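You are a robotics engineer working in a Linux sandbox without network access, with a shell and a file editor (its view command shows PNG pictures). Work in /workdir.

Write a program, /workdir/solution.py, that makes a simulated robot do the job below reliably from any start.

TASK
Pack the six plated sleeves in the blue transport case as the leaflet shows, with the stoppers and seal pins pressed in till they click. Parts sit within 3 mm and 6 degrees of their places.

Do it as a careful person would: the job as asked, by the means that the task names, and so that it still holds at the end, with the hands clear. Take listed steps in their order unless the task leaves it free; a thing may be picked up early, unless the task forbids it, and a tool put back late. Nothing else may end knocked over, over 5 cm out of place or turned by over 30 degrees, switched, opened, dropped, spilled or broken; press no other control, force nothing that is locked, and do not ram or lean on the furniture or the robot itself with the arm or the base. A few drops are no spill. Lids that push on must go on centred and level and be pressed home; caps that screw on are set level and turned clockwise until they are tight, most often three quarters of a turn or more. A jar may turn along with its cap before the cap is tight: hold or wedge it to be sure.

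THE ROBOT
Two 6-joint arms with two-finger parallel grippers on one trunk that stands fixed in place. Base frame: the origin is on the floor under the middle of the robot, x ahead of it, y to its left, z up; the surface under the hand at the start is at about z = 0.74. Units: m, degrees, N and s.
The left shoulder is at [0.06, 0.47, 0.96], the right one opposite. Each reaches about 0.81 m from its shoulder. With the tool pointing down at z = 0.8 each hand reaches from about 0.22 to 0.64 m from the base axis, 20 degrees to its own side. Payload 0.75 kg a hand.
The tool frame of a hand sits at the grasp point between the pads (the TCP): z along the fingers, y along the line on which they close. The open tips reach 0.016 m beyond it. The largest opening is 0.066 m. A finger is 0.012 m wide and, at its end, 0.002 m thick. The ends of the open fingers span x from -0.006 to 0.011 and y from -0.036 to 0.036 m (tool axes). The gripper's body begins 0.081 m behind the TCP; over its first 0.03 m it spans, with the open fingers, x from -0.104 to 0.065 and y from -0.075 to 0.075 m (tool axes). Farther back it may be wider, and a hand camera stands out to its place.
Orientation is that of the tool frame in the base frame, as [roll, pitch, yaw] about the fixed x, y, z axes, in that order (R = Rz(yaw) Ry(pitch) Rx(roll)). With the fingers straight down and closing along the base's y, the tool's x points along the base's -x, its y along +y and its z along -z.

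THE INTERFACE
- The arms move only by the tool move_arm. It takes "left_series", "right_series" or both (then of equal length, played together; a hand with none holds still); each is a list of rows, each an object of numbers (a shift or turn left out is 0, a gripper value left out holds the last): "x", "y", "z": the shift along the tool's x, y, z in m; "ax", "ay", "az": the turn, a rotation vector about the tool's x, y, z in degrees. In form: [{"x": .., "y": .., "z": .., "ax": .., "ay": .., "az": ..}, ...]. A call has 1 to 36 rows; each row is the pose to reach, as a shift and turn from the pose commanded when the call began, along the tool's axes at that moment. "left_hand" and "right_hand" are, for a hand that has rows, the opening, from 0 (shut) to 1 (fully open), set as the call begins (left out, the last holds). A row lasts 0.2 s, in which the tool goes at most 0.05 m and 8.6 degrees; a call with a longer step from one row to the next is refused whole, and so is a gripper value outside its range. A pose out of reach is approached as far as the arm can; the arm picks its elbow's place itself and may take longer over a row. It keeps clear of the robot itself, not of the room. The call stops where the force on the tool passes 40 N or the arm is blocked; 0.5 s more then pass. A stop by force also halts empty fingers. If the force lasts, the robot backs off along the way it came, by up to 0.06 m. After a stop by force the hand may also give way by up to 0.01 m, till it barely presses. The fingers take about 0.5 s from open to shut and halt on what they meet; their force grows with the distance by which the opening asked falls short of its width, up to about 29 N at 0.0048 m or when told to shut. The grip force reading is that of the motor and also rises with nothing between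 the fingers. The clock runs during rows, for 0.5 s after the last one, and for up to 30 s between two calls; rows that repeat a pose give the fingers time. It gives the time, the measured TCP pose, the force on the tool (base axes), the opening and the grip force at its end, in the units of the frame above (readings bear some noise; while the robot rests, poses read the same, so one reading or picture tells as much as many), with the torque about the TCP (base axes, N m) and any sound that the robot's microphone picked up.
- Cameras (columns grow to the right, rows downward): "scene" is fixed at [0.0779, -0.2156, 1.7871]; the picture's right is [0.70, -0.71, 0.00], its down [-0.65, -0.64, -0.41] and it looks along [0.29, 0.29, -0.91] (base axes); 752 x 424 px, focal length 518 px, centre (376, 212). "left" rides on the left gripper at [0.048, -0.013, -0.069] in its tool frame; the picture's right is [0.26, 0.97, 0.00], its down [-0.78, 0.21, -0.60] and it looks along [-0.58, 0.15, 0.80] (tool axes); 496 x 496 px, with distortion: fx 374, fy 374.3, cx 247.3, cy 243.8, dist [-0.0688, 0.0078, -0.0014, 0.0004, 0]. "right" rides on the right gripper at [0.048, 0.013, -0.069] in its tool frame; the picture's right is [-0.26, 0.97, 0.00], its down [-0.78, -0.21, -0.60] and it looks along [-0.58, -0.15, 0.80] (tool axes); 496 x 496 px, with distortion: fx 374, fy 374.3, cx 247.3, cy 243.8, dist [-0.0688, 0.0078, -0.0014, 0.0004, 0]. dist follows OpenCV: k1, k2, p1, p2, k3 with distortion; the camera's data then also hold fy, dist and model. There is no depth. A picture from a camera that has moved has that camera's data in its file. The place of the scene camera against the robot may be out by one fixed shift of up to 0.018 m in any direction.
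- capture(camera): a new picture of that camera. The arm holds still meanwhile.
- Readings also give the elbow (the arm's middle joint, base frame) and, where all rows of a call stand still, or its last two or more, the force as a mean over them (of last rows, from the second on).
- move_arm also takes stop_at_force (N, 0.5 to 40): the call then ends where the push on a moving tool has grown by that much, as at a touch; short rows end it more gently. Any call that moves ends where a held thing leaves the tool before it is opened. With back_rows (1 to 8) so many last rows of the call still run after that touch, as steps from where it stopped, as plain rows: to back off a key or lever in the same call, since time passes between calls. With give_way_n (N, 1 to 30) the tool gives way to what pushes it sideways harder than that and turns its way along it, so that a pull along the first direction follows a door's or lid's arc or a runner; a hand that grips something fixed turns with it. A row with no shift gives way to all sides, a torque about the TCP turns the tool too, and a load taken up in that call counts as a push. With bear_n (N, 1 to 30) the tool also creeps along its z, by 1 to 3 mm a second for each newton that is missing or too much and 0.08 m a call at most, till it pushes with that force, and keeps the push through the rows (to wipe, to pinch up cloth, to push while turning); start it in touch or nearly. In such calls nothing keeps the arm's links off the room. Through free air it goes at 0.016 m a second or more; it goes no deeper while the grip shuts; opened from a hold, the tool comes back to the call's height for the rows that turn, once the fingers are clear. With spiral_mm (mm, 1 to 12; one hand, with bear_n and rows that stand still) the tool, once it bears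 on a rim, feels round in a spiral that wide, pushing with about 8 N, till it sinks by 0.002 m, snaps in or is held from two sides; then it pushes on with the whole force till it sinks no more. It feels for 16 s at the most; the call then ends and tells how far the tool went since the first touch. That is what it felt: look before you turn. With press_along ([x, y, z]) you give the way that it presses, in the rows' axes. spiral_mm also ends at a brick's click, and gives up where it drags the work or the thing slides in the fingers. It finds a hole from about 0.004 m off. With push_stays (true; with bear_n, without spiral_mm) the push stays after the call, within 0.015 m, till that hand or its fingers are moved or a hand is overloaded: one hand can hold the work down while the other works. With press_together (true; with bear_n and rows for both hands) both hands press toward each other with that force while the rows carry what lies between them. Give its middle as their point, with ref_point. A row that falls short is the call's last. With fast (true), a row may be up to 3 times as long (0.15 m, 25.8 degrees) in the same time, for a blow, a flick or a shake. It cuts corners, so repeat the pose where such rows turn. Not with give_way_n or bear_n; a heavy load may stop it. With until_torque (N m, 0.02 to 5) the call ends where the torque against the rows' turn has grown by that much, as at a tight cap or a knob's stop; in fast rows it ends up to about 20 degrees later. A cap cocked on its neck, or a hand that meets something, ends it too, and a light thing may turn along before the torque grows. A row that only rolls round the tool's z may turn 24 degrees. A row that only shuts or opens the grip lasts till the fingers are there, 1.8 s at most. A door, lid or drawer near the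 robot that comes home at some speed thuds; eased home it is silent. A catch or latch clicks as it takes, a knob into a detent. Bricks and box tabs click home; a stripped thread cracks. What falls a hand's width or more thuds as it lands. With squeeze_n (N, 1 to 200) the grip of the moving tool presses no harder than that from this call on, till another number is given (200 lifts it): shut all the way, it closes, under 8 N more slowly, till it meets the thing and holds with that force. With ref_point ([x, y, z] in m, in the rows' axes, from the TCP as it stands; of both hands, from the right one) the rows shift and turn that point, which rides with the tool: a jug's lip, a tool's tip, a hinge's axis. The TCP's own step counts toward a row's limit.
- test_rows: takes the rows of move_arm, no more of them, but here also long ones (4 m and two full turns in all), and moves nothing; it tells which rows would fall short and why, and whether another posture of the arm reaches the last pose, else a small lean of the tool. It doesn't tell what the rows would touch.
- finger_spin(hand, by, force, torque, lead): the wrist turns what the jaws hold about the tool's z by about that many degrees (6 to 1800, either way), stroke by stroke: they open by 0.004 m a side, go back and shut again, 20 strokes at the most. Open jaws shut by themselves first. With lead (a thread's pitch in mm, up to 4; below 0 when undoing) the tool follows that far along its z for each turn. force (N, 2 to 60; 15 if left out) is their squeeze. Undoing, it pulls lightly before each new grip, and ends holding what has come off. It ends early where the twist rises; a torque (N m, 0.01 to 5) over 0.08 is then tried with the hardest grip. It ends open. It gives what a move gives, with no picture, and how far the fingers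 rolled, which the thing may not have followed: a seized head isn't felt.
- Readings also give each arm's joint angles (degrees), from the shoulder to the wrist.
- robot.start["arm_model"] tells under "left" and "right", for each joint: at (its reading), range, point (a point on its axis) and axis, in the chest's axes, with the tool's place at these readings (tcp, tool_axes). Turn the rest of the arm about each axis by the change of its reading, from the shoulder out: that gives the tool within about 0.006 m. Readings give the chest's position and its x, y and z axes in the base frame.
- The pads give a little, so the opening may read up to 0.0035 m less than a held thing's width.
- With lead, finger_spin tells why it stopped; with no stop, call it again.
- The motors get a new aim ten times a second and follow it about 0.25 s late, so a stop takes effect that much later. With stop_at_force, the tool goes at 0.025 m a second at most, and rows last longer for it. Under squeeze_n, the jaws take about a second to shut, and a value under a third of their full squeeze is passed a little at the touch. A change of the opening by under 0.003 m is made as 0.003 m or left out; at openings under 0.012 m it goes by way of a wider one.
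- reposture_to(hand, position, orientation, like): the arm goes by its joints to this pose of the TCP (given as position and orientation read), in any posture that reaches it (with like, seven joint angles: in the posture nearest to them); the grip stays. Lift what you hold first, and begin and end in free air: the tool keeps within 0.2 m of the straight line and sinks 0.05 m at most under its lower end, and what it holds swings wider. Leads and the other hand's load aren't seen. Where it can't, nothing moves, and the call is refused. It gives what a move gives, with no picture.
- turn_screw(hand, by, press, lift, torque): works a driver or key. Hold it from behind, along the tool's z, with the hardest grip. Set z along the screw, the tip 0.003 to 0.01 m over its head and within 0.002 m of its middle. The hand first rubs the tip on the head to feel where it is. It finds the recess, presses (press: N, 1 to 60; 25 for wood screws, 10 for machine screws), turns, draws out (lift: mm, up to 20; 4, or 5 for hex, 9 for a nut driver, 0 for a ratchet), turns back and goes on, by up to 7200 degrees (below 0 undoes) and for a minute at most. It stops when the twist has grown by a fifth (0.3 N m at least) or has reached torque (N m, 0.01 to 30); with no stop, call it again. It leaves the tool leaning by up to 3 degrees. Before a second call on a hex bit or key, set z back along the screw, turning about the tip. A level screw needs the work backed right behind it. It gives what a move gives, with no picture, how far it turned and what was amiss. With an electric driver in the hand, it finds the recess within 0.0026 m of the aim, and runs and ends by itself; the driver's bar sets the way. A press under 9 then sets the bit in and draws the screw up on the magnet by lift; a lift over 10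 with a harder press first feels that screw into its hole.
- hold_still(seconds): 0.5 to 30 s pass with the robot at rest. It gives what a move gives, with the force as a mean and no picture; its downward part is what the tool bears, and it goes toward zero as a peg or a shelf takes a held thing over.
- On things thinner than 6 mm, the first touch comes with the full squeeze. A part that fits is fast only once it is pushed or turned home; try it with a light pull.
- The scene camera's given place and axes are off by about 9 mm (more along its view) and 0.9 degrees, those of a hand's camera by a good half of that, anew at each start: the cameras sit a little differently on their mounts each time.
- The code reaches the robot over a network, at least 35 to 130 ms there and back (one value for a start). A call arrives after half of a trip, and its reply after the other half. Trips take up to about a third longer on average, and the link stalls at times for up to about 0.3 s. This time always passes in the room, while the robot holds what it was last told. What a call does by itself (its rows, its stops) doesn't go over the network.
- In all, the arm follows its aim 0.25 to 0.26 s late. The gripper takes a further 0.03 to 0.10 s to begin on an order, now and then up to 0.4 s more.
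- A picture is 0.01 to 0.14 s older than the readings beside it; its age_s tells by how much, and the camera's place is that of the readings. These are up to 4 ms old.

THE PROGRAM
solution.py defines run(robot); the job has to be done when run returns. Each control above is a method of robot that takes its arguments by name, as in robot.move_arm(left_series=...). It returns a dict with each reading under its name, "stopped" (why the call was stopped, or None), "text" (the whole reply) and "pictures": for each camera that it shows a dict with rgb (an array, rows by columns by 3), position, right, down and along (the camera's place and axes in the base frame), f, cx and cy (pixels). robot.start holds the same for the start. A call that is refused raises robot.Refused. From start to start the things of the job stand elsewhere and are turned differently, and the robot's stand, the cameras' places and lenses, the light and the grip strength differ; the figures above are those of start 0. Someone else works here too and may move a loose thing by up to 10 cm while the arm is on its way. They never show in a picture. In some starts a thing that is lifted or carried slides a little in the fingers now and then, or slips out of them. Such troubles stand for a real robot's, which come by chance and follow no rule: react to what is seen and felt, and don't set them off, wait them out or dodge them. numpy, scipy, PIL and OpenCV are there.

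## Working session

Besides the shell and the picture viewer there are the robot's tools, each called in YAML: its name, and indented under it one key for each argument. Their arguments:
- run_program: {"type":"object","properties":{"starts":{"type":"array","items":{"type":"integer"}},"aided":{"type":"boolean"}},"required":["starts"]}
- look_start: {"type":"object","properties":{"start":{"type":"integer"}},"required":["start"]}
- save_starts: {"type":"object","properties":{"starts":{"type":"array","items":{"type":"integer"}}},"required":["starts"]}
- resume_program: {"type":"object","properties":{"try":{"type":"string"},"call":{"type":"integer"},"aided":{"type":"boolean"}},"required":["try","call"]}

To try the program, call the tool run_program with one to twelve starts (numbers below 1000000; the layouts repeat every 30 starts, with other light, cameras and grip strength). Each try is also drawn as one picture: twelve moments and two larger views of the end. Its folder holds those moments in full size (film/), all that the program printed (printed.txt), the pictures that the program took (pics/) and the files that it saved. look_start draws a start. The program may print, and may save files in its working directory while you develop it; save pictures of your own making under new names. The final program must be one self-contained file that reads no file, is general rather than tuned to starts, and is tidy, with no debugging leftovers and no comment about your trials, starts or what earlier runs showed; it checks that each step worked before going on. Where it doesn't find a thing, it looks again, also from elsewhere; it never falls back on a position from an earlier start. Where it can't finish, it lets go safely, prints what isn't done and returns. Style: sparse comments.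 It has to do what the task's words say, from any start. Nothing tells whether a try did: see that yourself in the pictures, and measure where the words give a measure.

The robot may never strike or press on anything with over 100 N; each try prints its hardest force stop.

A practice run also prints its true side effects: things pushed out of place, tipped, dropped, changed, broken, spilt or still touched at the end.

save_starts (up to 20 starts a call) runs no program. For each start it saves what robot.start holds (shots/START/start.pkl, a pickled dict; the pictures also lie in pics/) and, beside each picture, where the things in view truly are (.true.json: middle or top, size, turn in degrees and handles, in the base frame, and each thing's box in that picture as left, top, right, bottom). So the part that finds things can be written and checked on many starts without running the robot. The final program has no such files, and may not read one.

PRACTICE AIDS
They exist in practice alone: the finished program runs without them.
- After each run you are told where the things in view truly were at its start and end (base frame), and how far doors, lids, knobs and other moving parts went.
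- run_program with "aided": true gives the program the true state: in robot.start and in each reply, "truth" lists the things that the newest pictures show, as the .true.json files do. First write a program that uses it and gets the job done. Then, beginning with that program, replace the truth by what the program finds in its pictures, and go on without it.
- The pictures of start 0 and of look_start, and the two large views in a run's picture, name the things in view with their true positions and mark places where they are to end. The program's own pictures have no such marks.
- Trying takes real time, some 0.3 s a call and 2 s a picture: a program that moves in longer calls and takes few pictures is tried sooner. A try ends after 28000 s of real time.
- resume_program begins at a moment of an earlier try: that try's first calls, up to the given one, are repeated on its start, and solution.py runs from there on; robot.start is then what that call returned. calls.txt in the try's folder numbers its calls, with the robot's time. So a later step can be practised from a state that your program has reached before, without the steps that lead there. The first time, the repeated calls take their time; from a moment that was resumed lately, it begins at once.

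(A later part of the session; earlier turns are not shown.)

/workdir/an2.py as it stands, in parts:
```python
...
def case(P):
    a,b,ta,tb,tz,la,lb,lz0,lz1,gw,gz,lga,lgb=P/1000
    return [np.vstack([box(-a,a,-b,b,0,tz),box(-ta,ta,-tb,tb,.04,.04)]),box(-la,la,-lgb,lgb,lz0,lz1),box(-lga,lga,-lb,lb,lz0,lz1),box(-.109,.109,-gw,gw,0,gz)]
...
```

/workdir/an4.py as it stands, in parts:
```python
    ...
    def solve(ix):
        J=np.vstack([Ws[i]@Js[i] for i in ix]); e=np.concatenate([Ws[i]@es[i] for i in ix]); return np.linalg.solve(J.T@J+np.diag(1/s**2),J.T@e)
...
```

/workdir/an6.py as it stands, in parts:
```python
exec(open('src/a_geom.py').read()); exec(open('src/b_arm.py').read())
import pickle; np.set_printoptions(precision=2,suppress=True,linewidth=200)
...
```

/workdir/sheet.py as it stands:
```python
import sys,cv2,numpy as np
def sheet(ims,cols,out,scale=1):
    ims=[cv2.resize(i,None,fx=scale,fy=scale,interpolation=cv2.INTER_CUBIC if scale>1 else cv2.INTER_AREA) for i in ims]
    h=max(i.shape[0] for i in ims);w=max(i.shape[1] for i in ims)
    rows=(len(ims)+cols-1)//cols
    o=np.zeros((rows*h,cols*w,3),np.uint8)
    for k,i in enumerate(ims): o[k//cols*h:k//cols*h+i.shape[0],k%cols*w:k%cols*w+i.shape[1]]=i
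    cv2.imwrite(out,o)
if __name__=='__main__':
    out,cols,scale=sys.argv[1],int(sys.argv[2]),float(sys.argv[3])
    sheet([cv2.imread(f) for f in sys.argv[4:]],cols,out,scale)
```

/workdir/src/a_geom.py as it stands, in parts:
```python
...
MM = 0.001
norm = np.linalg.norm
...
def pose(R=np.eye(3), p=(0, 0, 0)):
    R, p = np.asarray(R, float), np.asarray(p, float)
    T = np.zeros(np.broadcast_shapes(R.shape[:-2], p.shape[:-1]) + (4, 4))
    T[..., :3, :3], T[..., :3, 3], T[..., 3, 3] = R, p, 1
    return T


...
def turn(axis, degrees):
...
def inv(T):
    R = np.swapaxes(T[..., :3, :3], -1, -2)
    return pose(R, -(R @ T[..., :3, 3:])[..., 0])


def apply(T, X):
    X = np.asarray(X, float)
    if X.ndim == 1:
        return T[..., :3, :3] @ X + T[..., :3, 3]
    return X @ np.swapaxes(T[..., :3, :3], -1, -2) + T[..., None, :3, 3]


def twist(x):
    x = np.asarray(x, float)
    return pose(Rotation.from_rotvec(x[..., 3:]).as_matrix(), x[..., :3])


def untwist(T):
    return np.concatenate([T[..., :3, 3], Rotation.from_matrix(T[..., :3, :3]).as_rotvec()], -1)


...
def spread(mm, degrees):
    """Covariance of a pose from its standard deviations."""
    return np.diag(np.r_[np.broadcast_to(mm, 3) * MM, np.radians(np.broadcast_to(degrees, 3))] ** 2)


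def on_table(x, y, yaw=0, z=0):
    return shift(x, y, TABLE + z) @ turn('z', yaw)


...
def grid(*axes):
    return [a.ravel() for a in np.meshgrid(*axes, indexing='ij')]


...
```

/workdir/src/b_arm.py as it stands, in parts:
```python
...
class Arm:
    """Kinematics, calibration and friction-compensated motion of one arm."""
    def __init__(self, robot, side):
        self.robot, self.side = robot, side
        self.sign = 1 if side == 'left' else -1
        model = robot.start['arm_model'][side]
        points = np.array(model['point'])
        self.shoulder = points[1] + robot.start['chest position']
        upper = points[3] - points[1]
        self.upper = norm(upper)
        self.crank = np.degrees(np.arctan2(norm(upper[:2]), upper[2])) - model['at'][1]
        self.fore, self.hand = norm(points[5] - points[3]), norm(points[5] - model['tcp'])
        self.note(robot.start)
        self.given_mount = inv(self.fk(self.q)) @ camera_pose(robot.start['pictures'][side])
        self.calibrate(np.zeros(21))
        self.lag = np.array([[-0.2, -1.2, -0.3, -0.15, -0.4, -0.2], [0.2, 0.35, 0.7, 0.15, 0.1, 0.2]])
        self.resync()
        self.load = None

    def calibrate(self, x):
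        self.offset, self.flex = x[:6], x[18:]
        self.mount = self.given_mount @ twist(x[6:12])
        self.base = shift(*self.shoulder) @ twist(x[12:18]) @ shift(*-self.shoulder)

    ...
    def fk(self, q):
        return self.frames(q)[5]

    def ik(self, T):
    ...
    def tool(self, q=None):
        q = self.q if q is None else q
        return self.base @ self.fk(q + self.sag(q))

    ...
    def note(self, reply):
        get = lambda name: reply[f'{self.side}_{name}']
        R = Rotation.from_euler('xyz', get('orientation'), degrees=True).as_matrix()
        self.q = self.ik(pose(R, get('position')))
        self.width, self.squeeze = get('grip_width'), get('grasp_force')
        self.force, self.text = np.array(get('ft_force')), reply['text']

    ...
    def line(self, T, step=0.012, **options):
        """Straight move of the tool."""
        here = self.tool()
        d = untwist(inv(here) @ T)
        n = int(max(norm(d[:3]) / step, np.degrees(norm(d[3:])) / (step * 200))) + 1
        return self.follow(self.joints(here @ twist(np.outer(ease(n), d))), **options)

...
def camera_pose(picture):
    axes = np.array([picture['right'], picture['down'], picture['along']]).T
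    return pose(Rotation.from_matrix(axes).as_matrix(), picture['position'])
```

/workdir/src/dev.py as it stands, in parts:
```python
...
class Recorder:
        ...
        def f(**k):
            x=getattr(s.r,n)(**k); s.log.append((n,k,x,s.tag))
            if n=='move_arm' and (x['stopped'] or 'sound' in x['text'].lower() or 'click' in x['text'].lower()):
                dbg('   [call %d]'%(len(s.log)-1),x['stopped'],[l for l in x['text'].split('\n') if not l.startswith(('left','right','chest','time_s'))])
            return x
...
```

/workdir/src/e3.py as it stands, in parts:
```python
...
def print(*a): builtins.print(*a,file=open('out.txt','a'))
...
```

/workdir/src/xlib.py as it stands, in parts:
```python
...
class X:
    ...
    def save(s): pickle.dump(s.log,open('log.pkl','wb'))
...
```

run_program:
  starts: [5]

```text
start 5: the program ran to its end; ended at 342 s after 290 calls; force stops 0; side effects: none; picture: runs/010_start5/film.png
truly, at the start (base frame, m): transport case middle [0.545, 0.001, 0.76], turned 88.0 degrees; long divider middle [0.582, 0.306, 0.765], turned -96.0 degrees; short divider middle [0.513, 0.313, 0.765], turned -96.0 degrees; short divider middle [0.548, 0.309, 0.765], turned -96.0 degrees; plated sleeve middle [0.407, 0.173, 0.769], turned -162.0 degrees; plated sleeve middle [0.566, 0.447, 0.769], turned 8.0 degrees; plated sleeve middle [0.307, 0.354, 0.769], turned 99.0 degrees; plated sleeve middle [0.608, 0.168, 0.769], turned 10.0 degrees; plated sleeve middle [0.474, 0.164, 0.769], turned 74.0 degrees; plated sleeve middle [0.29, 0.165, 0.769], turned 174.0 degrees; clear hood middle [0.57, -0.24, 0.784], turned -90.0 degrees; green stopper middle [0.352, -0.206, 0.753], turned 113.0 degrees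; green stopper middle [0.293, -0.187, 0.753], turned -22.0 degrees; green stopper middle [0.388, -0.062, 0.753], turned -80.0 degrees; green stopper middle [0.486, -0.338, 0.753], turned 96.0 degrees; green stopper middle [0.31, -0.3, 0.753], turned -116.0 degrees
truly, at the end (base frame, m): transport case middle [0.545, 0.001, 0.76], turned 88.0 degrees; long divider middle [0.582, 0.306, 0.765], turned -96.0 degrees; short divider middle [0.513, 0.313, 0.765], turned -96.0 degrees; short divider middle [0.548, 0.309, 0.765], turned -96.0 degrees; plated sleeve middle [0.407, 0.173, 0.769], turned -162.0 degrees; plated sleeve middle [0.566, 0.447, 0.769], turned 8.0 degrees; plated sleeve middle [0.307, 0.354, 0.769], turned 99.0 degrees; plated sleeve middle [0.608, 0.168, 0.769], turned 10.0 degrees; plated sleeve middle [0.474, 0.164, 0.769], turned 74.0 degrees; plated sleeve middle [0.29, 0.165, 0.769], turned 174.0 degrees; clear hood middle [0.57, -0.24, 0.784], turned -90.0 degrees; green stopper middle [0.352, -0.206, 0.753], turned 113.0 degrees; green stopper middle [0.293, -0.187, 0.753], turned -22.0 degrees; green stopper middle [0.388, -0.062, 0.753], turned -80.0 degrees; green stopper middle [0.486, -0.338, 0.753], turned 96.0 degrees; green stopper middle [0.31, -0.3, 0.753], turned -116.0 degrees
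```

```bash
cd /workdir && cat runs/010_start5/out.txt
```

```text
[-47.44  35.41  71.46   1.03  53.95  -2.72] [ 0.24 -0.9   0.94 -0.16 -1.19  0.05]
wig 0 joint 0 step 0.05 0.00 0.01 0.12 0.10 0.20 0.20 0.20 0.30 0.31 0.43 0.43 0.76 0.88 0.87 0.85 0.86 0.86 0.85 0.85 0.85 0.83 0.76 0.76 0.75 0.74 0.59 0.58 0.57 0.36 0.34 0.36 0.35 0.20 0.20 0.19 0.17
   others sd [0.29 0.03 0.3  0.2  0.29 0.17]
wig 0 joint 2 step 0.08 0.75 0.80 0.79 0.79 0.79 1.05 1.11 1.45 1.47 1.40 1.39 1.36 1.36 1.62 1.49 1.61 1.40 1.40 1.32 1.23 1.24 1.24 1.15 1.17 1.10 0.87 0.56 0.50 0.49 0.47 0.44 0.42 0.14 0.07 0.07 0.59
   others sd [0.03 0.04 0.45 0.09 0.18 0.15]
wig 0 joint 3 step 0.06 -0.03 -0.11 -0.11 -0.11 -0.11 -0.11 -0.12 -0.12 0.02 0.45 0.45 0.40 0.40 0.40 0.40 0.40 0.40 0.40 0.40 0.44 0.44 0.44 -0.02 -0.02 -0.02 -0.02 -0.02 -0.02 -0.02 -0.02 -0.02 -0.44 -0.44 -0.44 -0.44 -0.49
   others sd [0.01 0.03 0.14 0.3  0.19 0.09]
wig 0 joint 4 step 0.06 -0.82 -0.83 -0.84 -0.54 -0.38 -0.36 -0.38 -0.40 -0.43 -0.44 -0.50 -0.21 -0.36 -0.19 -0.21 -0.19 -0.16 -0.14 -0.14 -0.11 -0.04 -0.61 -0.64 -0.48 -0.63 -0.47 -0.53 -0.53 -0.36 -0.87 -0.90 -0.92 -0.95 -0.81 -0.81 -0.84
   others sd [0.02 0.04 0.1  0.1  0.27 0.14]
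wig 2 joint 0 step 0.05 0.23 0.21 0.20 0.25 0.34 0.35 0.38 0.37 0.57 0.55 0.60 0.66 0.72 0.71 0.74 0.73 0.73 0.76 0.71 0.71 0.71 0.69 0.61 0.51 0.50 0.45 0.36 0.35 0.29 0.24 0.17 0.11 0.03 -0.04 -0.05 0.09
   others sd [0.24 0.03 0.1  0.1  0.18 0.16]
wig 2 joint 2 step 0.08 0.50 0.43 0.74 0.72 0.72 0.77 0.83 0.98 1.01 1.14 1.15 1.08 1.53 1.56 1.57 1.58 1.53 1.08 1.12 1.08 0.83 0.74 0.82 0.82 0.66 0.77 0.70 0.72 0.45 0.44 0.21 0.29 0.21 0.22 0.24 0.36
   others sd [0.02 0.03 0.4  0.1  0.18 0.14]
wig 2 joint 3 step 0.06 -0.02 -0.14 0.02 0.07 0.45 0.36 0.24 0.34 0.47 0.48 0.32 0.52 0.51 0.61 0.48 0.69 0.56 0.45 0.31 0.32 0.26 0.22 0.14 -0.06 0.00 0.05 -0.20 -0.24 -0.01 -0.21 -0.32 -0.53 -0.61 -0.51 -0.45 -0.12
   others sd [0.02 0.03 0.11 0.35 0.16 0.14]
wig 2 joint 4 step 0.06 -0.63 -0.53 -0.87 -0.48 -0.74 -0.85 -0.52 -0.31 -0.37 -0.14 -0.04 0.13 -0.12 0.04 -0.11 -0.13 -0.28 -0.09 -0.23 -0.33 -0.32 -0.40 -0.65 -0.55 -0.68 -0.97 -0.79 -1.16 -0.91 -0.87 -1.25 -1.00 -1.40 -0.96 -0.89 -0.91
   others sd [0.01 0.03 0.13 0.11 0.38 0.17]
```

```bash
cd /workdir && cat > load.py <<'E'
import pickle,types,sys
def src(*names):
    return '\n'.join(open(f'/workdir/src/{n}.py').read() for n in names)
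E
cat > t1.py <<'E'
from load import *
exec(src('a_geom','b_arm'))
np.set_printoptions(precision=2,suppress=True,linewidth=200)
L=pickle.load(open('runs/010_start5/log.pkl','rb'))
R=types.SimpleNamespace(start=L[0][2]); A=Arm(R,'left')
Q=[];P=[]
for n,k,x,t in L[3:]:
    A.note(x);Q.append(A.q);P.append(A.fk(A.q)[:3,3]*1000)
Q=np.array(Q);P=np.array(P)
M=turn('z',-47.4)[:3,:3]
for i in range(144+72,144+72+36): print(Q[i]-Q[144+72],(P[i]-P[144+72])@M)
E
python3 t1.py
```

```text
[0. 0. 0. 0. 0. 0.] [0. 0. 0.]
[-0.    0.    0.05 -0.12 -0.06  0.36] [-0.06 -0.36 -0.3 ]
[-0.01 -0.04  0.14  0.04 -0.01  0.16] [-0.64  0.04 -0.5 ]
[ 0.   -0.06  0.28  0.09 -0.22  0.04] [-0.58  0.26 -0.9 ]
[-0.02 -0.06  0.28  0.47 -0.21 -0.21] [-0.61  1.11 -0.9 ]
[-0.   -0.02  0.2   0.38 -0.17  0.34] [-0.4   1.04 -0.8 ]
[-0.01 -0.04  0.21  0.26 -0.26  0.11] [-0.1   0.63 -0.6 ]
[ 0.02 -0.01  0.07  0.36  0.15  0.08] [-0.83  1.17 -0.5 ]
[ 0.    0.01  0.05  0.49  0.17 -0.01] [-0.77  1.38 -0.5 ]
[ 0.02 -0.05  0.2   0.5  -0.23  0.29] [-0.14  1.62 -0.4 ]
[ 0.01 -0.04  0.2   0.34 -0.25  0.18] [-0.12  1.06 -0.5 ]
[ 0.01 -0.06  0.25  0.54 -0.17  0.15] [-0.56  1.6  -0.7 ]
[ 0.03 -0.03  0.21  0.53 -0.17  0.17] [-0.43  1.75 -0.8 ]
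[-0.04  0.03  0.07  0.63  0.12  0.15] [-0.77  1.38 -0.8 ]
[-0.02 -0.01  0.12  0.5   0.11  0.25] [-0.9   1.24 -0.7 ]
[-0.03  0.01  0.05  0.71  0.16 -0.08] [-0.78  1.67 -0.6 ]
[-0.03  0.01  0.05  0.58  0.15  0.01] [-0.77  1.38 -0.6 ]
[-0.03 -0.02  0.12  0.47  0.02  0.06] [-0.61  0.97 -0.5 ]
[-0.02  0.02  0.11  0.33  0.07  0.16] [-0.81  0.74 -1.  ]
[-0.01  0.    0.16  0.34 -0.05  0.16] [-0.6   0.82 -0.9 ]
[0.01 0.03 0.12 0.28 0.05 0.31] [-0.82  0.89 -1.1 ]
[ 0.03 -0.03  0.25  0.24 -0.21  0.16] [-0.47  0.97 -1.  ]
[ 0.05 -0.02  0.24  0.15 -0.32  0.14] [-0.11  0.92 -0.9 ]
[ 0.02 -0.02  0.24 -0.04 -0.32  0.42] [-0.07  0.07 -0.9 ]
[ 0.04  0.01  0.13  0.02 -0.03  0.21] [-0.52  0.47 -0.8 ]
[ 0.01  0.01  0.12  0.07 -0.03 -0.22] [-0.51  0.33 -0.8 ]
[ 0.03 -0.04  0.22 -0.18 -0.18  0.23] [-0.42 -0.16 -0.7 ]
[ 0.03 -0.07  0.46 -0.22 -0.4   0.06] [-0.84 -0.32 -1.7 ]
[-0.02 -0.08  0.49  0.01 -0.32 -0.03] [-1.27 -0.19 -1.9 ]
[ 0.02 -0.01  0.31 -0.19  0.09  0.22] [-1.83 -0.36 -1.9 ]
[ 0.   -0.07  0.34 -0.3  -0.08 -0.01] [-1.31 -0.83 -1.3 ]
[ 0.01 -0.04  0.28 -0.51 -0.17  0.03] [-0.79 -1.31 -1.2 ]
[ 0.01 -0.04  0.27 -0.59 -0.25  0.27] [-0.43 -1.5  -1.  ]
[-0.01 -0.01  0.21 -0.49 -0.23 -0.  ] [-0.29 -1.5  -1.  ]
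[-0.01  0.01  0.15 -0.43  0.12  0.06] [-1.15 -1.25 -1.2 ]
[ 0.02 -0.06  0.27 -0.1  -0.02 -0.02] [-1.2  -0.12 -1.1 ]
```

```bash
cd /workdir && cat > t2.py <<'E'
import cv2,numpy as np,pickle
from sheet import sheet
H=np.zeros((500,500));W=[];ims=[]
for s in range(30):
    S=pickle.load(open(f'shots/{s}/start.pkl','rb'))
    for c in('left','right'):
        rgb=S['pictures'][c]['rgb']; im=cv2.GaussianBlur(rgb.astype(np.float32),(0,0),1)
        l=np.log(im+4); u,v=l[...,0]-l[...,1],l[...,2]-l[...,1]
        m=(im.max(2)>70)&(u>.08)&(u<.4)&(v<-.25)&(v>-.65)
        w=np.median(u[m]),np.median(v[m]),np.median(im[m][:,1]); W.append(w)
        k=im.max(2)>.45*w[2]
        H+=np.histogram2d((v-w[1])[k],(u-w[0])[k],500,[[-1.5,1.5],[-1.5,1.5]])[0]
        if c=='left' and s<24: ims.append(rgb[...,::-1])
W=np.array(W);print(W.min(0),W.max(0),W.std(0))
o=cv2.applyColorMap((np.log1p(H)/np.log1p(H.max())*255).astype(np.uint8),cv2.COLORMAP_TURBO)
o=cv2.resize(o,None,fx=1.5,fy=1.5)
for k in np.arange(-1.5,1.5,.25):
    p=int((k+1.5)/3*750); cv2.line(o,(p,0),(p,750),(90,90,90)); cv2.line(o,(0,p),(750,p),(90,90,90)); cv2.putText(o,'%.2f'%k,(p,12),0,.35,(255,255,255)); cv2.putText(o,'%.2f'%k,(0,p),0,.35,(255,255,255))
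sheet(ims,5,'v/b.png',.3); b=cv2.imread('v/b.png'); sheet([o,b],2,'v/a.png')
E
python3 t2.py
```

```text
[ 9.283972e-02 -3.830061e-01  9.343727e+01] [  0.24884939  -0.26348925 160.6317    ] [ 0.03191057  0.03360254 14.97533   ]
```

View /workdir/v/a.png

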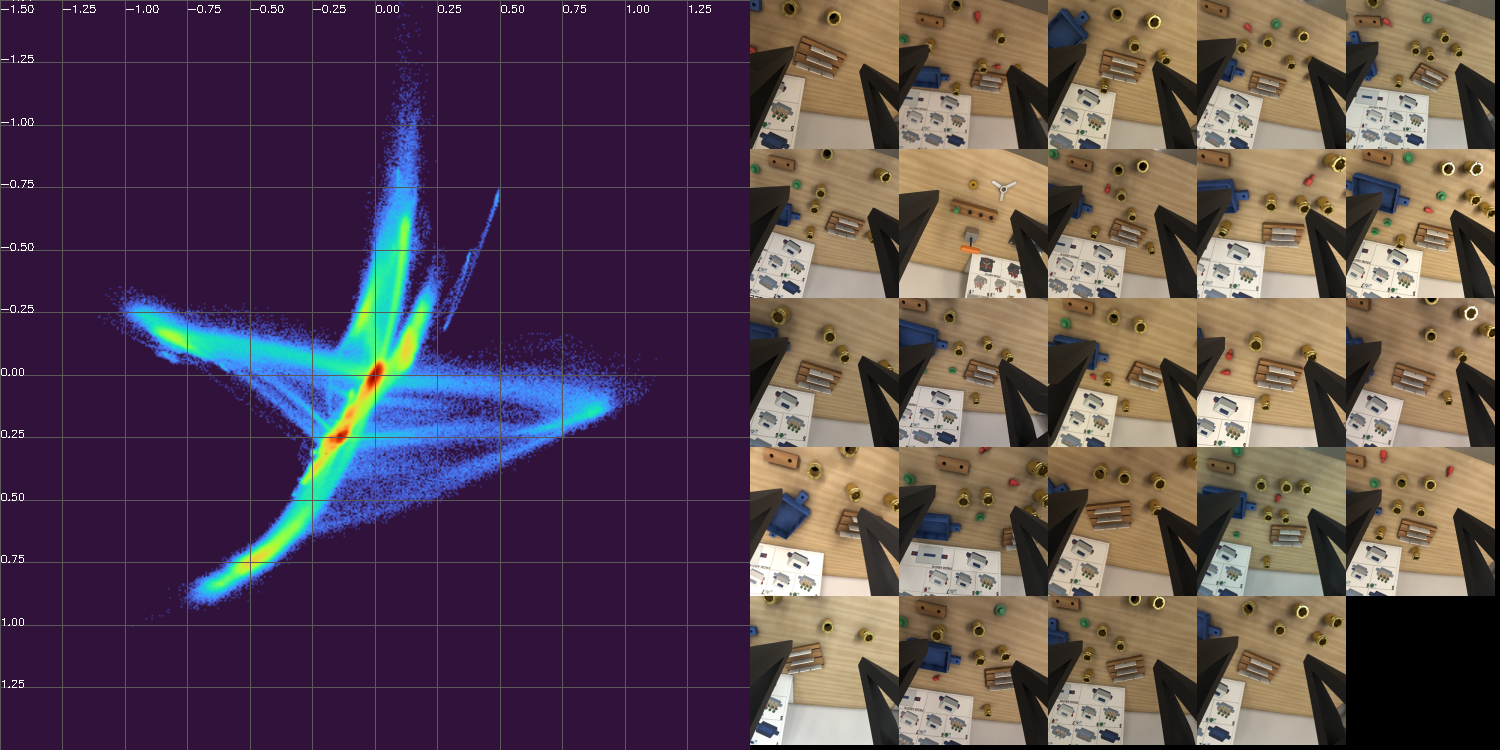

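```bash
cd /workdir && cat > src/c_shapes.py <<'E'


# ---------------------------------------------------------------- shapes (given in mm)

def box(x, y, z):
    """Corners of a box; a single number is a half-width."""
    return np.array(grid(*[(-a, a) if np.isscalar(a) else a for a in (x, y, z)]), float).T


def lathe(*profile, sides=40):
    a = (np.arange(sides) + 0.5) * 2 * np.pi / sides
    return np.vstack([np.c_[r * np.cos(a), r * np.sin(a), np.full(sides, z)] for r, z in profile])


def mirrored(solid, axis):
    return [solid, solid * np.where(np.arange(3) == axis, -1, 1)]


class Shape:
    """Convex solids: those that show the shape's colour, and plain ones that only hide and collide."""

    def __init__(self, name, colour, solids, plain=()):
        self.name, self.colour = name, colour
        self.solids, self.plain = [s * MM for s in solids], [s * MM for s in plain]
        self.planes = [np.unique(ConvexHull(s).equations.round(6), axis=0) for s in self.solids + self.plain]
        self.corners = np.vstack(self.solids + self.plain)
        self.centre = (self.corners.min(0) + self.corners.max(0)) / 2
        self.radius = norm(self.corners - self.centre, axis=1).max()


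class Part:
    def __init__(self, shape, where):
        self.shape, self.pose = shape, where

    @property
    def centre(self):
        return apply(self.pose, self.shape.centre)


CASE = Shape('case', 'blue', [
    box(73, 46.5, (0, 3)) * [69 / 73, 1, 1],
    *mirrored(np.vstack([box((66, 69), 46.5, (0, 35)), box((66, 67.4), 44.7, (40,))]), 0),
    *mirrored(np.vstack([box(69, (43.5, 46.5), (0, 35)), box(67.4, (43.5, 44.7), (40,))]), 1),
    *mirrored(box((68, 73), 46.5, (16, 20)), 0), *mirrored(box(69, (46, 50.6), (16, 20)), 1),
    *mirrored(box((68, 109), 12, (0, 20)), 0)])
E
cat > src/d_vision.py <<'E'


# ---------------------------------------------------------------- pictures

COLOURS = {
    'blue': lambda u, v, light: (v - 0.5 * u - 0.66) / 0.15,
    'green': lambda u, v, light: np.minimum(-u - 0.36, 0.35 - v) / 0.15,
    'red': lambda u, v, light: (u - 0.45) / 0.15,
    'gold': lambda u, v, light: np.minimum(-v - 1.6 * u - 0.13, u + 0.3) / 0.08,
    'brown': lambda u, v, light: np.min([u - 0.055, 0.4 - u, (v + 1.6 * u + 0.1) / 2], 0) / 0.035,
    'white': lambda u, v, light: np.min([v - 0.11, 0.66 - v + 0.5 * u, 0.05 - u, (light - 0.42) / 2], 0) / 0.07,
}
BORDER = 14


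def sample(image, uv):
    uv = uv.astype(np.float32)
    return cv2.remap(image, uv[..., 0], uv[..., 1], cv2.INTER_LINEAR)


def chroma(rgb):
    logs = np.log(np.maximum(rgb, 0) + 4)
    return logs[..., 0] - logs[..., 1], logs[..., 2] - logs[..., 1]


def wood_colour(image):
    """Chroma and brightness of the table top in a picture that shows much of it."""
    pixels = image[::3, ::3].reshape(-1, 3)
    pixels = pixels[pixels.max(1) > 60]
    uv = np.array(chroma(pixels)).T
    counts, us, vs = np.histogram2d(*uv.T, (16, 20), [[0.02, 0.34], [-0.58, -0.18]])
    i, j = np.unravel_index(cv2.GaussianBlur(counts, (0, 0), 1).argmax(), counts.shape)
    near = norm(uv - [us[i] + 0.01, vs[j] + 0.01], axis=1) < 0.06
    return np.r_[np.median(uv[near], 0), np.median(pixels[near, 1])] if near.sum() > 1500 else None


class View:
    """An undistorted picture of a hand camera."""

    def __init__(self, arm, picture):
        self.arm = arm
        self.q = arm.ik(camera_pose(picture) @ inv(arm.given_mount))
        self.focal = np.array([picture['f'], picture['fy']])
        self.middle = np.array([picture['cx'], picture['cy']]) + BORDER
        K = np.array([[picture['f'], 0, picture['cx']], [0, picture['fy'], picture['cy']], [0, 0, 1]])
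        rows, columns = picture['rgb'].shape[:2]
        mx, my = cv2.initUndistortRectifyMap(K, np.array(picture['dist'], float), None, K + np.outer([BORDER, BORDER, 0], [0, 0, 1]),
                                             (columns + 2 * BORDER, rows + 2 * BORDER), cv2.CV_32FC1)
        self.image = cv2.GaussianBlur(cv2.remap(picture['rgb'], mx, my, cv2.INTER_CUBIC).astype(np.float32), (0, 0), 0.7)
        self.free = ((mx > 1) & (my > 1) & (mx < columns - 2) & (my < rows - 2)).astype(np.float32)
        fingers = self.paint(finger_solids(arm.width), inv(arm.mount))
        self.free[cv2.dilate(fingers, np.ones((9, 9))) > 0] = 0
        wood = wood_colour(self.image)
        if wood is not None:
            arm.woods.append(wood)
        self.update()

    def update(self):
        self.pose = self.arm.tool(self.q) @ self.arm.mount
        self.from_world = inv(self.pose)

    def pixels(self, C):
        return C[..., :2] / np.maximum(C[..., 2:], 1e-3) * self.focal + self.middle

    def ground(self, uv, z):
        ray = self.pose[:3, :3] @ np.r_[(uv - self.middle) / self.focal, 1]
        return self.pose[:3, 3] + ray * (z - self.pose[2, 3]) / min(ray[2], -0.05)

    def paint(self, solids, T, scale=1):
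        mask = np.zeros(self.free[::scale, ::scale].shape, np.uint8)
        for solid in solids:
            uv = np.clip(self.pixels(apply(T, solid)) / scale, -2e4, 2e4)
            cv2.fillConvexPoly(mask, cv2.convexHull(np.round(uv * 16).astype(np.int32)), 1, shift=4)
        return mask

    def score(self, colour, rgb):
        """From -1 to 1: how surely these pixels have that colour."""
        wood = np.median(self.arm.woods, 0)
        u, v = chroma(rgb)
        return np.clip(COLOURS[colour](u - wood[0], v - wood[1], rgb[..., 1] / wood[2]), -1, 1)

    def contour(self, shape, T, step=4):
        """Points of the shape on its outline, and the outline's normals in the picture."""
        hulls, points, normals, owners = [], [], [], []
        for solid in shape.solids:
            C = apply(T, solid)
            if C[:, 2].min() < 0.008:
                continue
            uv = self.pixels(C)
            i = cv2.convexHull(uv.astype(np.float32), returnPoints=False)[:, 0]
            j = np.roll(i, -1)
            length = norm(uv[j] - uv[i], axis=1) + 1e-9
            n = (uv[j] - uv[i])[:, ::-1] * [1, -1] / length[:, None]
            n *= np.sign((n * (uv[i] - uv[i].mean(0))).sum())
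            run = np.r_[0, np.cumsum(length)]
            t = np.arange(step / 2, run[-1], step)
            e = np.searchsorted(run, t) - 1
            a = (t - run[e]) / length[e]
            a = a * C[i[e], 2] / (a * C[i[e], 2] + (1 - a) * C[j[e], 2])
            points.append(solid[i[e]] + (solid[j[e]] - solid[i[e]]) * a[:, None])
            normals.append(n[e])
            owners.append(np.full(len(e), len(hulls)))
            hulls.append((n, (n * uv[i]).sum(1)))
        if not hulls:
            return np.zeros((0, 3)), np.zeros((0, 2))
        X, N, owner = map(np.concatenate, (points, normals, owners))
        uv = self.pixels(apply(T, X))
        keep = self.shows(uv)
        X, N, owner, outside = X[keep], N[keep], owner[keep], (uv + 2 * N)[keep]
        keep = np.ones(len(X), bool)
        for k, (n, d) in enumerate(hulls):
            keep &= (owner == k) | ((outside @ n.T - d).max(1) > 0)
        return X[keep], N[keep]

    def shows(self, uv):
        i = np.clip(np.round(uv), 0, np.array(self.free.shape[::-1]) - 1).astype(int)
        return self.free[i[..., 1], i[..., 0]] * (i > 0).all(-1) > 0

    def edges(self, shape, where, others, reach):
        """Outline points with a colour edge nearby: points, normals, edge places and the number sought."""
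        T = self.from_world @ where
        X, N = self.contour(shape, T)
        eye, P = self.pose[:3, 3], apply(where, X)
        keep = ~hidden(apply(inv(where), eye), X, shape.planes[len(shape.solids):], -0.0006)
        for other in others:
            ends = eye + (P - eye) * (3 if other.shape.colour == shape.colour else 1)
            keep &= ~blocks(other, eye, ends, 0.0012)
        X, N = X[keep], N[keep]
        if len(X) < 4:
            return X[:0], N[:0], np.zeros(0), 0
        uv, t = self.pixels(apply(T, X)), np.arange(-reach - 4, reach + 5)
        at = uv[:, None] + N[:, None] * t[:, None]
        rgb = sum(sample(self.image, at + k * N[:, None, ::-1] * [1, -1]) for k in (-1.2, 0, 1.2)) / 3
        windows = np.lib.stride_tricks.sliding_window_view
        free = windows(sample(self.free, at) > 0.99, 8, 1).all(2)
        steps = windows(self.score(shape.colour, rgb), 8, 1) @ np.repeat([1., -1.], 4) * free
        k, row = np.argmax(steps - 0.06 * abs(t[3:-4] + 0.5), 1), np.arange(len(X))
        good = steps[row, k] > 4.2
        run = rgb[row[:, None], k[:, None] + np.arange(8)]
        inner, outer = run[:, :2].mean(1), run[:, -2:].mean(1)
        d = inner - outer - 0.7 * (inner - outer).mean(1, keepdims=True)
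        share = ((run - outer[:, None]) * d[:, None]).sum(2) / (((inner - outer) * d).sum(1)[:, None] + 1e-6)
        edge = (N * uv).sum(1) + t[k] + np.clip(share, -0.3, 1.3).sum(1) - 0.5
        return X[good], N[good], edge[good], int((good | free[:, reach]).sum())


def hidden(eye, ends, solids, margin):
    """Which lines of sight pass through any of the solids, given by their planes."""
    out = np.zeros(len(ends), bool)
    for planes in solids:
        a = planes[:, :3] @ eye + planes[:, 3] - margin
        b = ends @ planes[:, :3].T + planes[:, 3] - margin
        t = a / np.where(a == b, 1e-12, a - b)
        enter = np.where(a > 0, np.where(b < 0, t, 2), 0).max(1)
        out |= enter < np.where((b > 0) & (a <= 0), t, 1).min(1)
    return out


def blocks(part, eye, ends, margin):
    rays, towards = ends - eye, part.centre - eye
    t = np.clip(rays @ towards / (rays * rays).sum(1), 0, 1)
    near = norm(rays * t[:, None] - towards, axis=1) < part.shape.radius + margin
    if near.any():
        back = inv(part.pose)
        near[near] = hidden(apply(back, eye), apply(back, ends[near]), part.shape.planes, margin)
    return near


class Fit:
    """Pose of a shape whose outline matches the views; doubt is the prior's covariance in the given frame."""

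    def __init__(self, shape, where, views, others, frame, doubt, reaches=(16, 8, 4, 3), view_doubt=spread(0.3, 0.1)):
        x, local, prior = np.zeros(6), inv(frame) @ where, np.linalg.inv(doubt)
        for reach in reaches:
            found = [view.edges(shape, frame @ twist(x) @ local, others, reach) for view in views]
            sigma = max(reach / 4, 0.6)
            for _ in range(4):
                H, g, misses, moved = prior.copy(), prior @ x, [], twist(x) @ local
                for view, (X, N, edge, _) in zip(views, found):
                    T, P = view.from_world @ frame, apply(moved, X)
                    C = apply(T, P)
                    miss, pull = (N * view.pixels(C)).sum(1) - edge, N * view.focal
                    slope = np.c_[pull, -(pull * C[:, :2]).sum(1) / C[:, 2]] / C[:, 2:] @ T[:3, :3]
                    J = np.c_[slope, np.cross(P, slope)]
                    weighted = J.T * 0.2 / (sigma ** 2 + miss ** 2)
                    soften = np.linalg.inv(np.eye(6) + weighted @ J @ view_doubt)
                    H, g = H + soften @ weighted @ J, g + soften @ weighted @ miss
                    misses.append(miss)
                x = untwist(twist(-np.linalg.solve(H, g)) @ twist(x))
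        self.pose, self.change, self.doubt = frame @ twist(x) @ local, x, np.linalg.inv(H)
        self.information = H - prior
        self.sought = sum(f[3] for f in found)
        self.hits = int((abs(np.concatenate(misses)) < 1.3).sum())
        self.share = self.hits / max(self.sought, 1)


# ---------------------------------------------------------------- calibration

CALIBRATION_DOUBT = np.r_[0.8, 0.8, 0.8, 2.5, 2.5, 2.5, [0.005] * 3, [0.008] * 3, [0.002] * 3, [0.003] * 3, [0.3] * 3]


def calibrate(arms, sightings, places):
    """Fits both arms' errors and the case's places (x, y, yaw) to sightings of the case."""
    def misses(z):
        out = [z[:42] / np.tile(CALIBRATION_DOUBT, 2)]
        cases = on_table(*z[42:].reshape(-1, 3).T)
        for arm, x in zip(arms, z[:42].reshape(2, -1)):
            arm.calibrate(x)
            mine = [s[1:] for s in sightings if s[0] is arm]
            if mine:
                q, place, seen, weight = map(np.array, zip(*mine))
                error = untwist(inv(arm.tool(q) @ arm.mount @ seen) @ cases[place])
                error = (weight @ error[..., None])[..., 0]
                out.append((error / (1 + (error ** 2).sum(1, keepdims=True) / 25) ** 0.25).ravel())
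        return np.concatenate(out)

    scale = np.r_[CALIBRATION_DOUBT, CALIBRATION_DOUBT, np.tile([0.01, 0.01, 2], len(places))]
    start = np.r_[arms[0].calibration, arms[1].calibration, np.ravel(places)]
    best = least_squares(lambda z: misses(z * scale), start / scale, method='lm', xtol=1e-5, ftol=1e-5).x * scale
    return best[42:].reshape(-1, 3).tolist(), misses(best)[42:]


def sighting(view, fit, place):
    soft = fit.information @ np.linalg.inv(np.eye(6) + spread(0.25, 0.12) @ fit.information)
    values, vectors = np.linalg.eigh((soft + soft.T) / 2)
    return view.arm, view.q, place, view.from_world @ fit.pose, np.sqrt(np.maximum(values, 0))[:, None] * vectors.T
E
python3 - <<'E'
s=open('src/b_arm.py').read()
s=s.replace("        self.offset, self.flex = x[:6], x[18:]\n","        self.calibration, self.offset, self.flex = x, x[:6], x[18:]\n").replace("        self.load = None\n","        self.load, self.woods = None, []\n")
open('src/b_arm.py','w').write(s)
E
cat > devtools.py <<'E'
from load import *
from sheet import sheet
import cv2,numpy as np
np.set_printoptions(precision=2,suppress=True,linewidth=200)
def canvas(v,scale=1): return cv2.resize((255*(np.clip(v.image,0,255)/255.)**.75).astype(np.uint8)[...,::-1],None,fx=scale,fy=scale,interpolation=cv2.INTER_CUBIC)
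def dots(im,uv,col,scale=1,r=0):
    for p in (uv+.5)*scale-.5: cv2.circle(im,tuple(np.round(p).astype(int).tolist()),r,col,-1)
def overlay(v,parts,scale=1,edges=True,im=None):
    im=canvas(v,scale) if im is None else im
    for p in parts:
        T=v.from_world@p.pose; X,N=v.contour(p.shape,T,2); pr=lambda X:v.pixels(X@T[:3,:3].T+T[:3,3])
        dots(im,pr(X),(0,255,255),scale)
        if edges:
            X,N,e,n=v.edges(p.shape,p.pose,[o for o in parts if o is not p],3); uv=pr(X); dots(im,uv+N*(e-(N*uv).sum(1))[:,None],(0,0,255),scale,int(scale>1))
    return im
E
cat > t3.py <<'E'
from devtools import *
exec(src('a_geom','b_arm','c_shapes','d_vision'))
finger_solids=lambda w:[]
L=pickle.load(open('runs/006_start11/log.pkl','rb')); S=pickle.load(open('shots/11/start.pkl','rb'))
R=types.SimpleNamespace(start=S); arms=[Arm(R,'left'),Arm(R,'right')]
t=[t for t in L[0]['truth'] if t['name']=='transport case'][0]; place=t['centre'][:2]+[t['yaw']]
V=[];SI=[]
def init(v,T):
    m=v.paint(CASE.solids,v.from_world@T,4).astype(np.float32); b=(v.score('blue',v.image)*v.free)[::4,::4].astype(np.float32)
    s=cv2.matchTemplate(cv2.copyMakeBorder(b,20,20,20,20,cv2.BORDER_CONSTANT,value=0),m,cv2.TM_CCORR)
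    dy,dx=(np.array(np.unravel_index(s.argmax(),s.shape))-20)*4
    return v.pose@twist([0,0,0,-dy/374,dx/374,0])@v.from_world@T
for a in arms:
    vs=[]
    for i,d in enumerate(L):
        if a.side in d.get('pictures',{}) and i:
            v=View(a,d['pictures'][a.side]); v.tag=d['tag']; v.d=L[i-1]; vs.append(v)
    mx=np.percentile([v.image.max(2) for v in vs[:14]],85,axis=0)
    print(np.array(a.woods).T)
    for v in vs:
        if v.tag=='rand':
            v.free*=cv2.erode((mx>95).astype(np.uint8),np.ones((7,7)))
            T=init(v,on_table(*place)); f=Fit(CASE,T,[v],[],T,spread(20,5),(24,12,6,3,3),spread(0,0)); SI.append(sighting(v,f,0)); v.f=f
    V+=vs
import time;t0=time.time()
P,r=calibrate(arms,SI,[place]); print(P,place,r.std(),time.time()-t0,[round(v.f.share,2) for v in V if v.tag=='rand'])
for a in arms: print(a.calibration[:6],a.calibration[6:9]*1e3,np.degrees(a.calibration[9:12]),a.calibration[12:15]*1e3,np.degrees(a.calibration[15:18]),a.calibration[18:])
for v in V: v.update()
E
python3 t3.py
```

```text
[[  0.17   0.17   0.17   0.17   0.17   0.17   0.17   0.17   0.17   0.17   0.17   0.17   0.17   0.17]
 [ -0.26  -0.26  -0.26  -0.27  -0.26  -0.25  -0.26  -0.26  -0.26  -0.25  -0.25  -0.25  -0.25  -0.25]
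 [137.   139.19 134.98 146.   143.67 142.43 143.91 148.61 149.58 139.41 128.35 151.93 135.52 145.02]]
[[  0.08   0.08   0.07   0.08   0.08   0.07   0.07   0.08   0.07   0.07   0.08   0.07   0.08   0.07   0.08   0.08   0.07   0.08   0.08   0.08   0.08   0.08   0.08   0.08   0.08   0.08   0.08]
 [ -0.24  -0.23  -0.23  -0.23  -0.23  -0.22  -0.22  -0.24  -0.23  -0.22  -0.23  -0.23  -0.23  -0.23  -0.24  -0.24  -0.24  -0.24  -0.24  -0.24  -0.24  -0.24  -0.24  -0.24  -0.24  -0.24  -0.24]
 [134.85 148.83 149.23 138.23 139.38 151.32 153.79 138.26 160.24 165.11 138.11 142.19 133.22 144.33 151.46 135.58 170.94 157.68 153.01 150.52 153.57 152.72 152.41 150.8  152.14 156.28 149.08]]
[[0.4540291553437228, -0.013231728608684384, -95.41275867615536]] [0.458, -0.016, -95.0] 0.9845847075175024 0.5500664710998535 [0.94, 0.92, 0.85, 0.99, 0.97, 0.87, 0.97, 0.82, 0.94, 0.82, 0.96, 0.98, 0.81, 0.84, 0.95, 0.94, 0.88, 0.98, 0.96, 0.84, 0.93, 0.97, 0.9, 0.91, 0.9, 0.97, 0.95, 0.86]
[-0.83  0.18 -0.11  2.95  1.26  1.05] [  5.39   1.71 -16.13] [-0.07  0.24  0.18] [-0.38  0.    0.48] [ 0.06  0.03 -0.04] [-0.12 -0.15 -0.34]
[-0.16  0.01 -0.3   0.93  1.36 -2.18] [-1.86  7.5   2.62] [-0.51  0.38  0.21] [ 0.38 -0.   -1.28] [ 0.11  0.13 -0.01] [0.01 0.04 0.1 ]
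```

```bash
cd /workdir && sed -i 's/\[0.005\] \* 3, \[0.008\]/0.005, 0.005, 0.009, [0.008]/; s/(16, 20), \[\[0.02, 0.34\], \[-0.58, -0.18\]\]/(18, 22), [[-0.02, 0.34], [-0.58, -0.14]]/' src/d_vision.py && cat > t4.py <<'E'
exec(open('t3.py').read())
A=arms[0]
ax=np.arange(-120,90,1.5);ay=np.arange(-90,90.1,1.5);az=np.arange(-230,25,1.5)
P=np.array(grid(ax,ay,az)).T*MM; occ=np.ones(len(P),int)*0; ims=[]
own=None
for v in [v for v in V if v.tag=='shape'][:10]:
    d=v.d; Rm=Rotation.from_euler('xyz',d['left_orientation'],degrees=True).as_matrix(); T=A.tool(A.ik(pose(Rm,d['left_position'])))
    dark=((v.image.max(2)<85)&(v.score('blue',v.image)<0)&(v.score('gold',v.image)<0)&(v.score('green',v.image)<0))|(v.free==0)
    dark=cv2.morphologyEx(dark.astype(np.uint8),cv2.MORPH_CLOSE,np.ones((3,3)))
    uv=v.pixels(apply(v.from_world@T,P)); i=np.round(uv).astype(int); ok=((i>0)&(i<523)).all(1); i=np.clip(i,0,523)
    occ+=ok&(dark[i[:,1],i[:,0]]==0); ims.append(canvas(v)[::2,::2])
O=(occ==0).reshape(len(ax),len(ay),len(az)); np.save('hull.npy',O)
for k in range(0,len(az),4):
    m=O[:,:,k]
    if m.any():
        y=ay[m.any(0)]; print(az[k],'x',ax[m.any(1)][[0,-1]],'y',y[[0,-1]],'inner',abs(y).min())
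f=lambda m:cv2.cvtColor(cv2.resize((255-np.clip(m*8+(m>0)*60,0,255)).astype(np.uint8),None,fx=3,fy=3,interpolation=0),cv2.COLOR_GRAY2BGR)
sheet(ims[:8],4,'v/b.png'); sheet([f(O.sum(1).T),f(O.sum(0).T),f(O[:,:,90:].sum(2))],3,'v/c.png'); sheet([cv2.imread('v/b.png'),cv2.imread('v/c.png')],1,'v/a.png')
E
python3 t4.py | tail -48
```

```text
[[  0.17   0.17   0.17   0.17   0.17   0.17   0.17   0.17   0.17   0.17   0.17   0.17   0.17   0.17]
 [ -0.26  -0.26  -0.26  -0.27  -0.26  -0.25  -0.26  -0.26  -0.26  -0.25  -0.25  -0.25  -0.25  -0.25]
 [137.   139.19 134.98 146.   143.67 142.43 143.91 148.61 149.58 139.41 128.35 151.93 135.52 145.02]]
[[  0.08   0.08   0.07   0.08   0.08   0.07   0.07   0.08   0.07   0.07   0.08   0.07   0.08   0.07   0.08   0.08   0.07   0.08   0.08   0.08   0.08   0.08   0.08   0.08   0.08   0.08   0.08]
 [ -0.24  -0.23  -0.23  -0.23  -0.23  -0.22  -0.22  -0.24  -0.23  -0.22  -0.23  -0.23  -0.23  -0.23  -0.24  -0.24  -0.24  -0.24  -0.24  -0.24  -0.24  -0.24  -0.24  -0.24  -0.24  -0.24  -0.24]
 [134.85 148.83 149.23 138.23 139.38 151.32 153.79 138.26 160.24 164.52 138.11 142.19 133.22 144.33 151.46 135.58 170.94 157.68 153.01 150.52 153.57 152.72 152.41 150.8  152.14 156.28 149.08]]
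[[0.4539243790502612, -0.013063878075134821, -95.39708092384188]] [0.458, -0.016, -95.0] 0.9837319545018451 0.43202948570251465 [0.94, 0.92, 0.85, 0.99, 0.97, 0.87, 0.97, 0.82, 0.94, 0.82, 0.96, 0.98, 0.81, 0.84, 0.95, 0.94, 0.88, 0.98, 0.96, 0.84, 0.93, 0.97, 0.9, 0.91, 0.9, 0.97, 0.95, 0.86]
[-0.82  0.19 -0.12  2.95  1.29  1.04] [  5.32   1.84 -16.45] [-0.08  0.25  0.17] [-0.37 -0.03  0.14] [ 0.05  0.03 -0.04] [-0.11 -0.14 -0.37]
[-0.15  0.01 -0.3   0.93  1.36 -2.18] [-1.86  7.48  2.69] [-0.51  0.38  0.21] [ 0.37  0.03 -1.22] [ 0.11  0.13 -0.01] [0.01 0.04 0.11]
-218.0 x [-3.  3.] y [0.  1.5] inner 0.0
-212.0 x [-12.   16.5] y [-12.   10.5] inner 0.0
-206.0 x [-12.  15.] y [-12.   10.5] inner 0.0
-200.0 x [-10.5  15. ] y [-12.   10.5] inner 0.0
-194.0 x [-16.5  18. ] y [-16.5  15. ] inner 0.0
-188.0 x [-18.   19.5] y [-16.5  16.5] inner 0.0
-182.0 x [-18.  21.] y [-18.   16.5] inner 0.0
-176.0 x [-18.   13.5] y [-15.  15.] inner 0.0
-170.0 x [-16.5  13.5] y [-13.5  13.5] inner 0.0
-164.0 x [-16.5  12. ] y [-12.   13.5] inner 0.0
-158.0 x [-16.5  12. ] y [-12.  12.] inner 0.0
-152.0 x [-16.5  12. ] y [-13.5  12. ] inner 0.0
-146.0 x [-16.5  13.5] y [-13.5  12. ] inner 0.0
-140.0 x [-27.  12.] y [-13.5  16.5] inner 0.0
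-134.0 x [-33.   13.5] y [-13.5  16.5] inner 0.0
-128.0 x [-81.   16.5] y [-15.  21.] inner 0.0
-122.0 x [-102.    13.5] y [-13.5  28.5] inner 0.0
-116.0 x [-112.5   13.5] y [-18.   34.5] inner 0.0
-110.0 x [-111.    13.5] y [-22.5  31.5] inner 0.0
-104.0 x [-108.   12.] y [-22.5  30. ] inner 0.0
-98.0 x [-105.   27.] y [-63.   61.5] inner 0.0
-92.0 x [-37.5  40.5] y [-75.   73.5] inner 0.0
-86.0 x [-36.   37.5] y [-75.   73.5] inner 0.0
-80.0 x [-30.  57.] y [-75.  75.] inner 0.0
-74.0 x [-25.5  54. ] y [-73.5  73.5] inner 0.0
-68.0 x [-22.5  31.5] y [-63.  63.] inner 1.5
-62.0 x [-24.   25.5] y [-60.   58.5] inner 40.5
-56.0 x [-25.5  33. ] y [-60.   58.5] inner 40.5
-50.0 x [-25.5  33. ] y [-58.5  58.5] inner 40.5
-44.0 x [-24.  27.] y [-58.5  57. ] inner 39.0
-38.0 x [-22.5  24. ] y [-57.  57.] inner 39.0
-32.0 x [-21.   22.5] y [-54.  54.] inner 39.0
-26.0 x [-18.  21.] y [-52.5  51. ] inner 37.5
-20.0 x [-16.5  19.5] y [-49.5  49.5] inner 37.5
-14.0 x [-12.   16.5] y [-46.5  46.5] inner 36.0
-8.0 x [-9. 15.] y [-43.5  43.5] inner 36.0
-2.0 x [-6.  13.5] y [-40.5  40.5] inner 36.0
4.0 x [-4.5 10.5] y [-37.5  39. ] inner 34.5
10.0 x [-1.5  7.5] y [-34.5  36. ] inner 34.5
```

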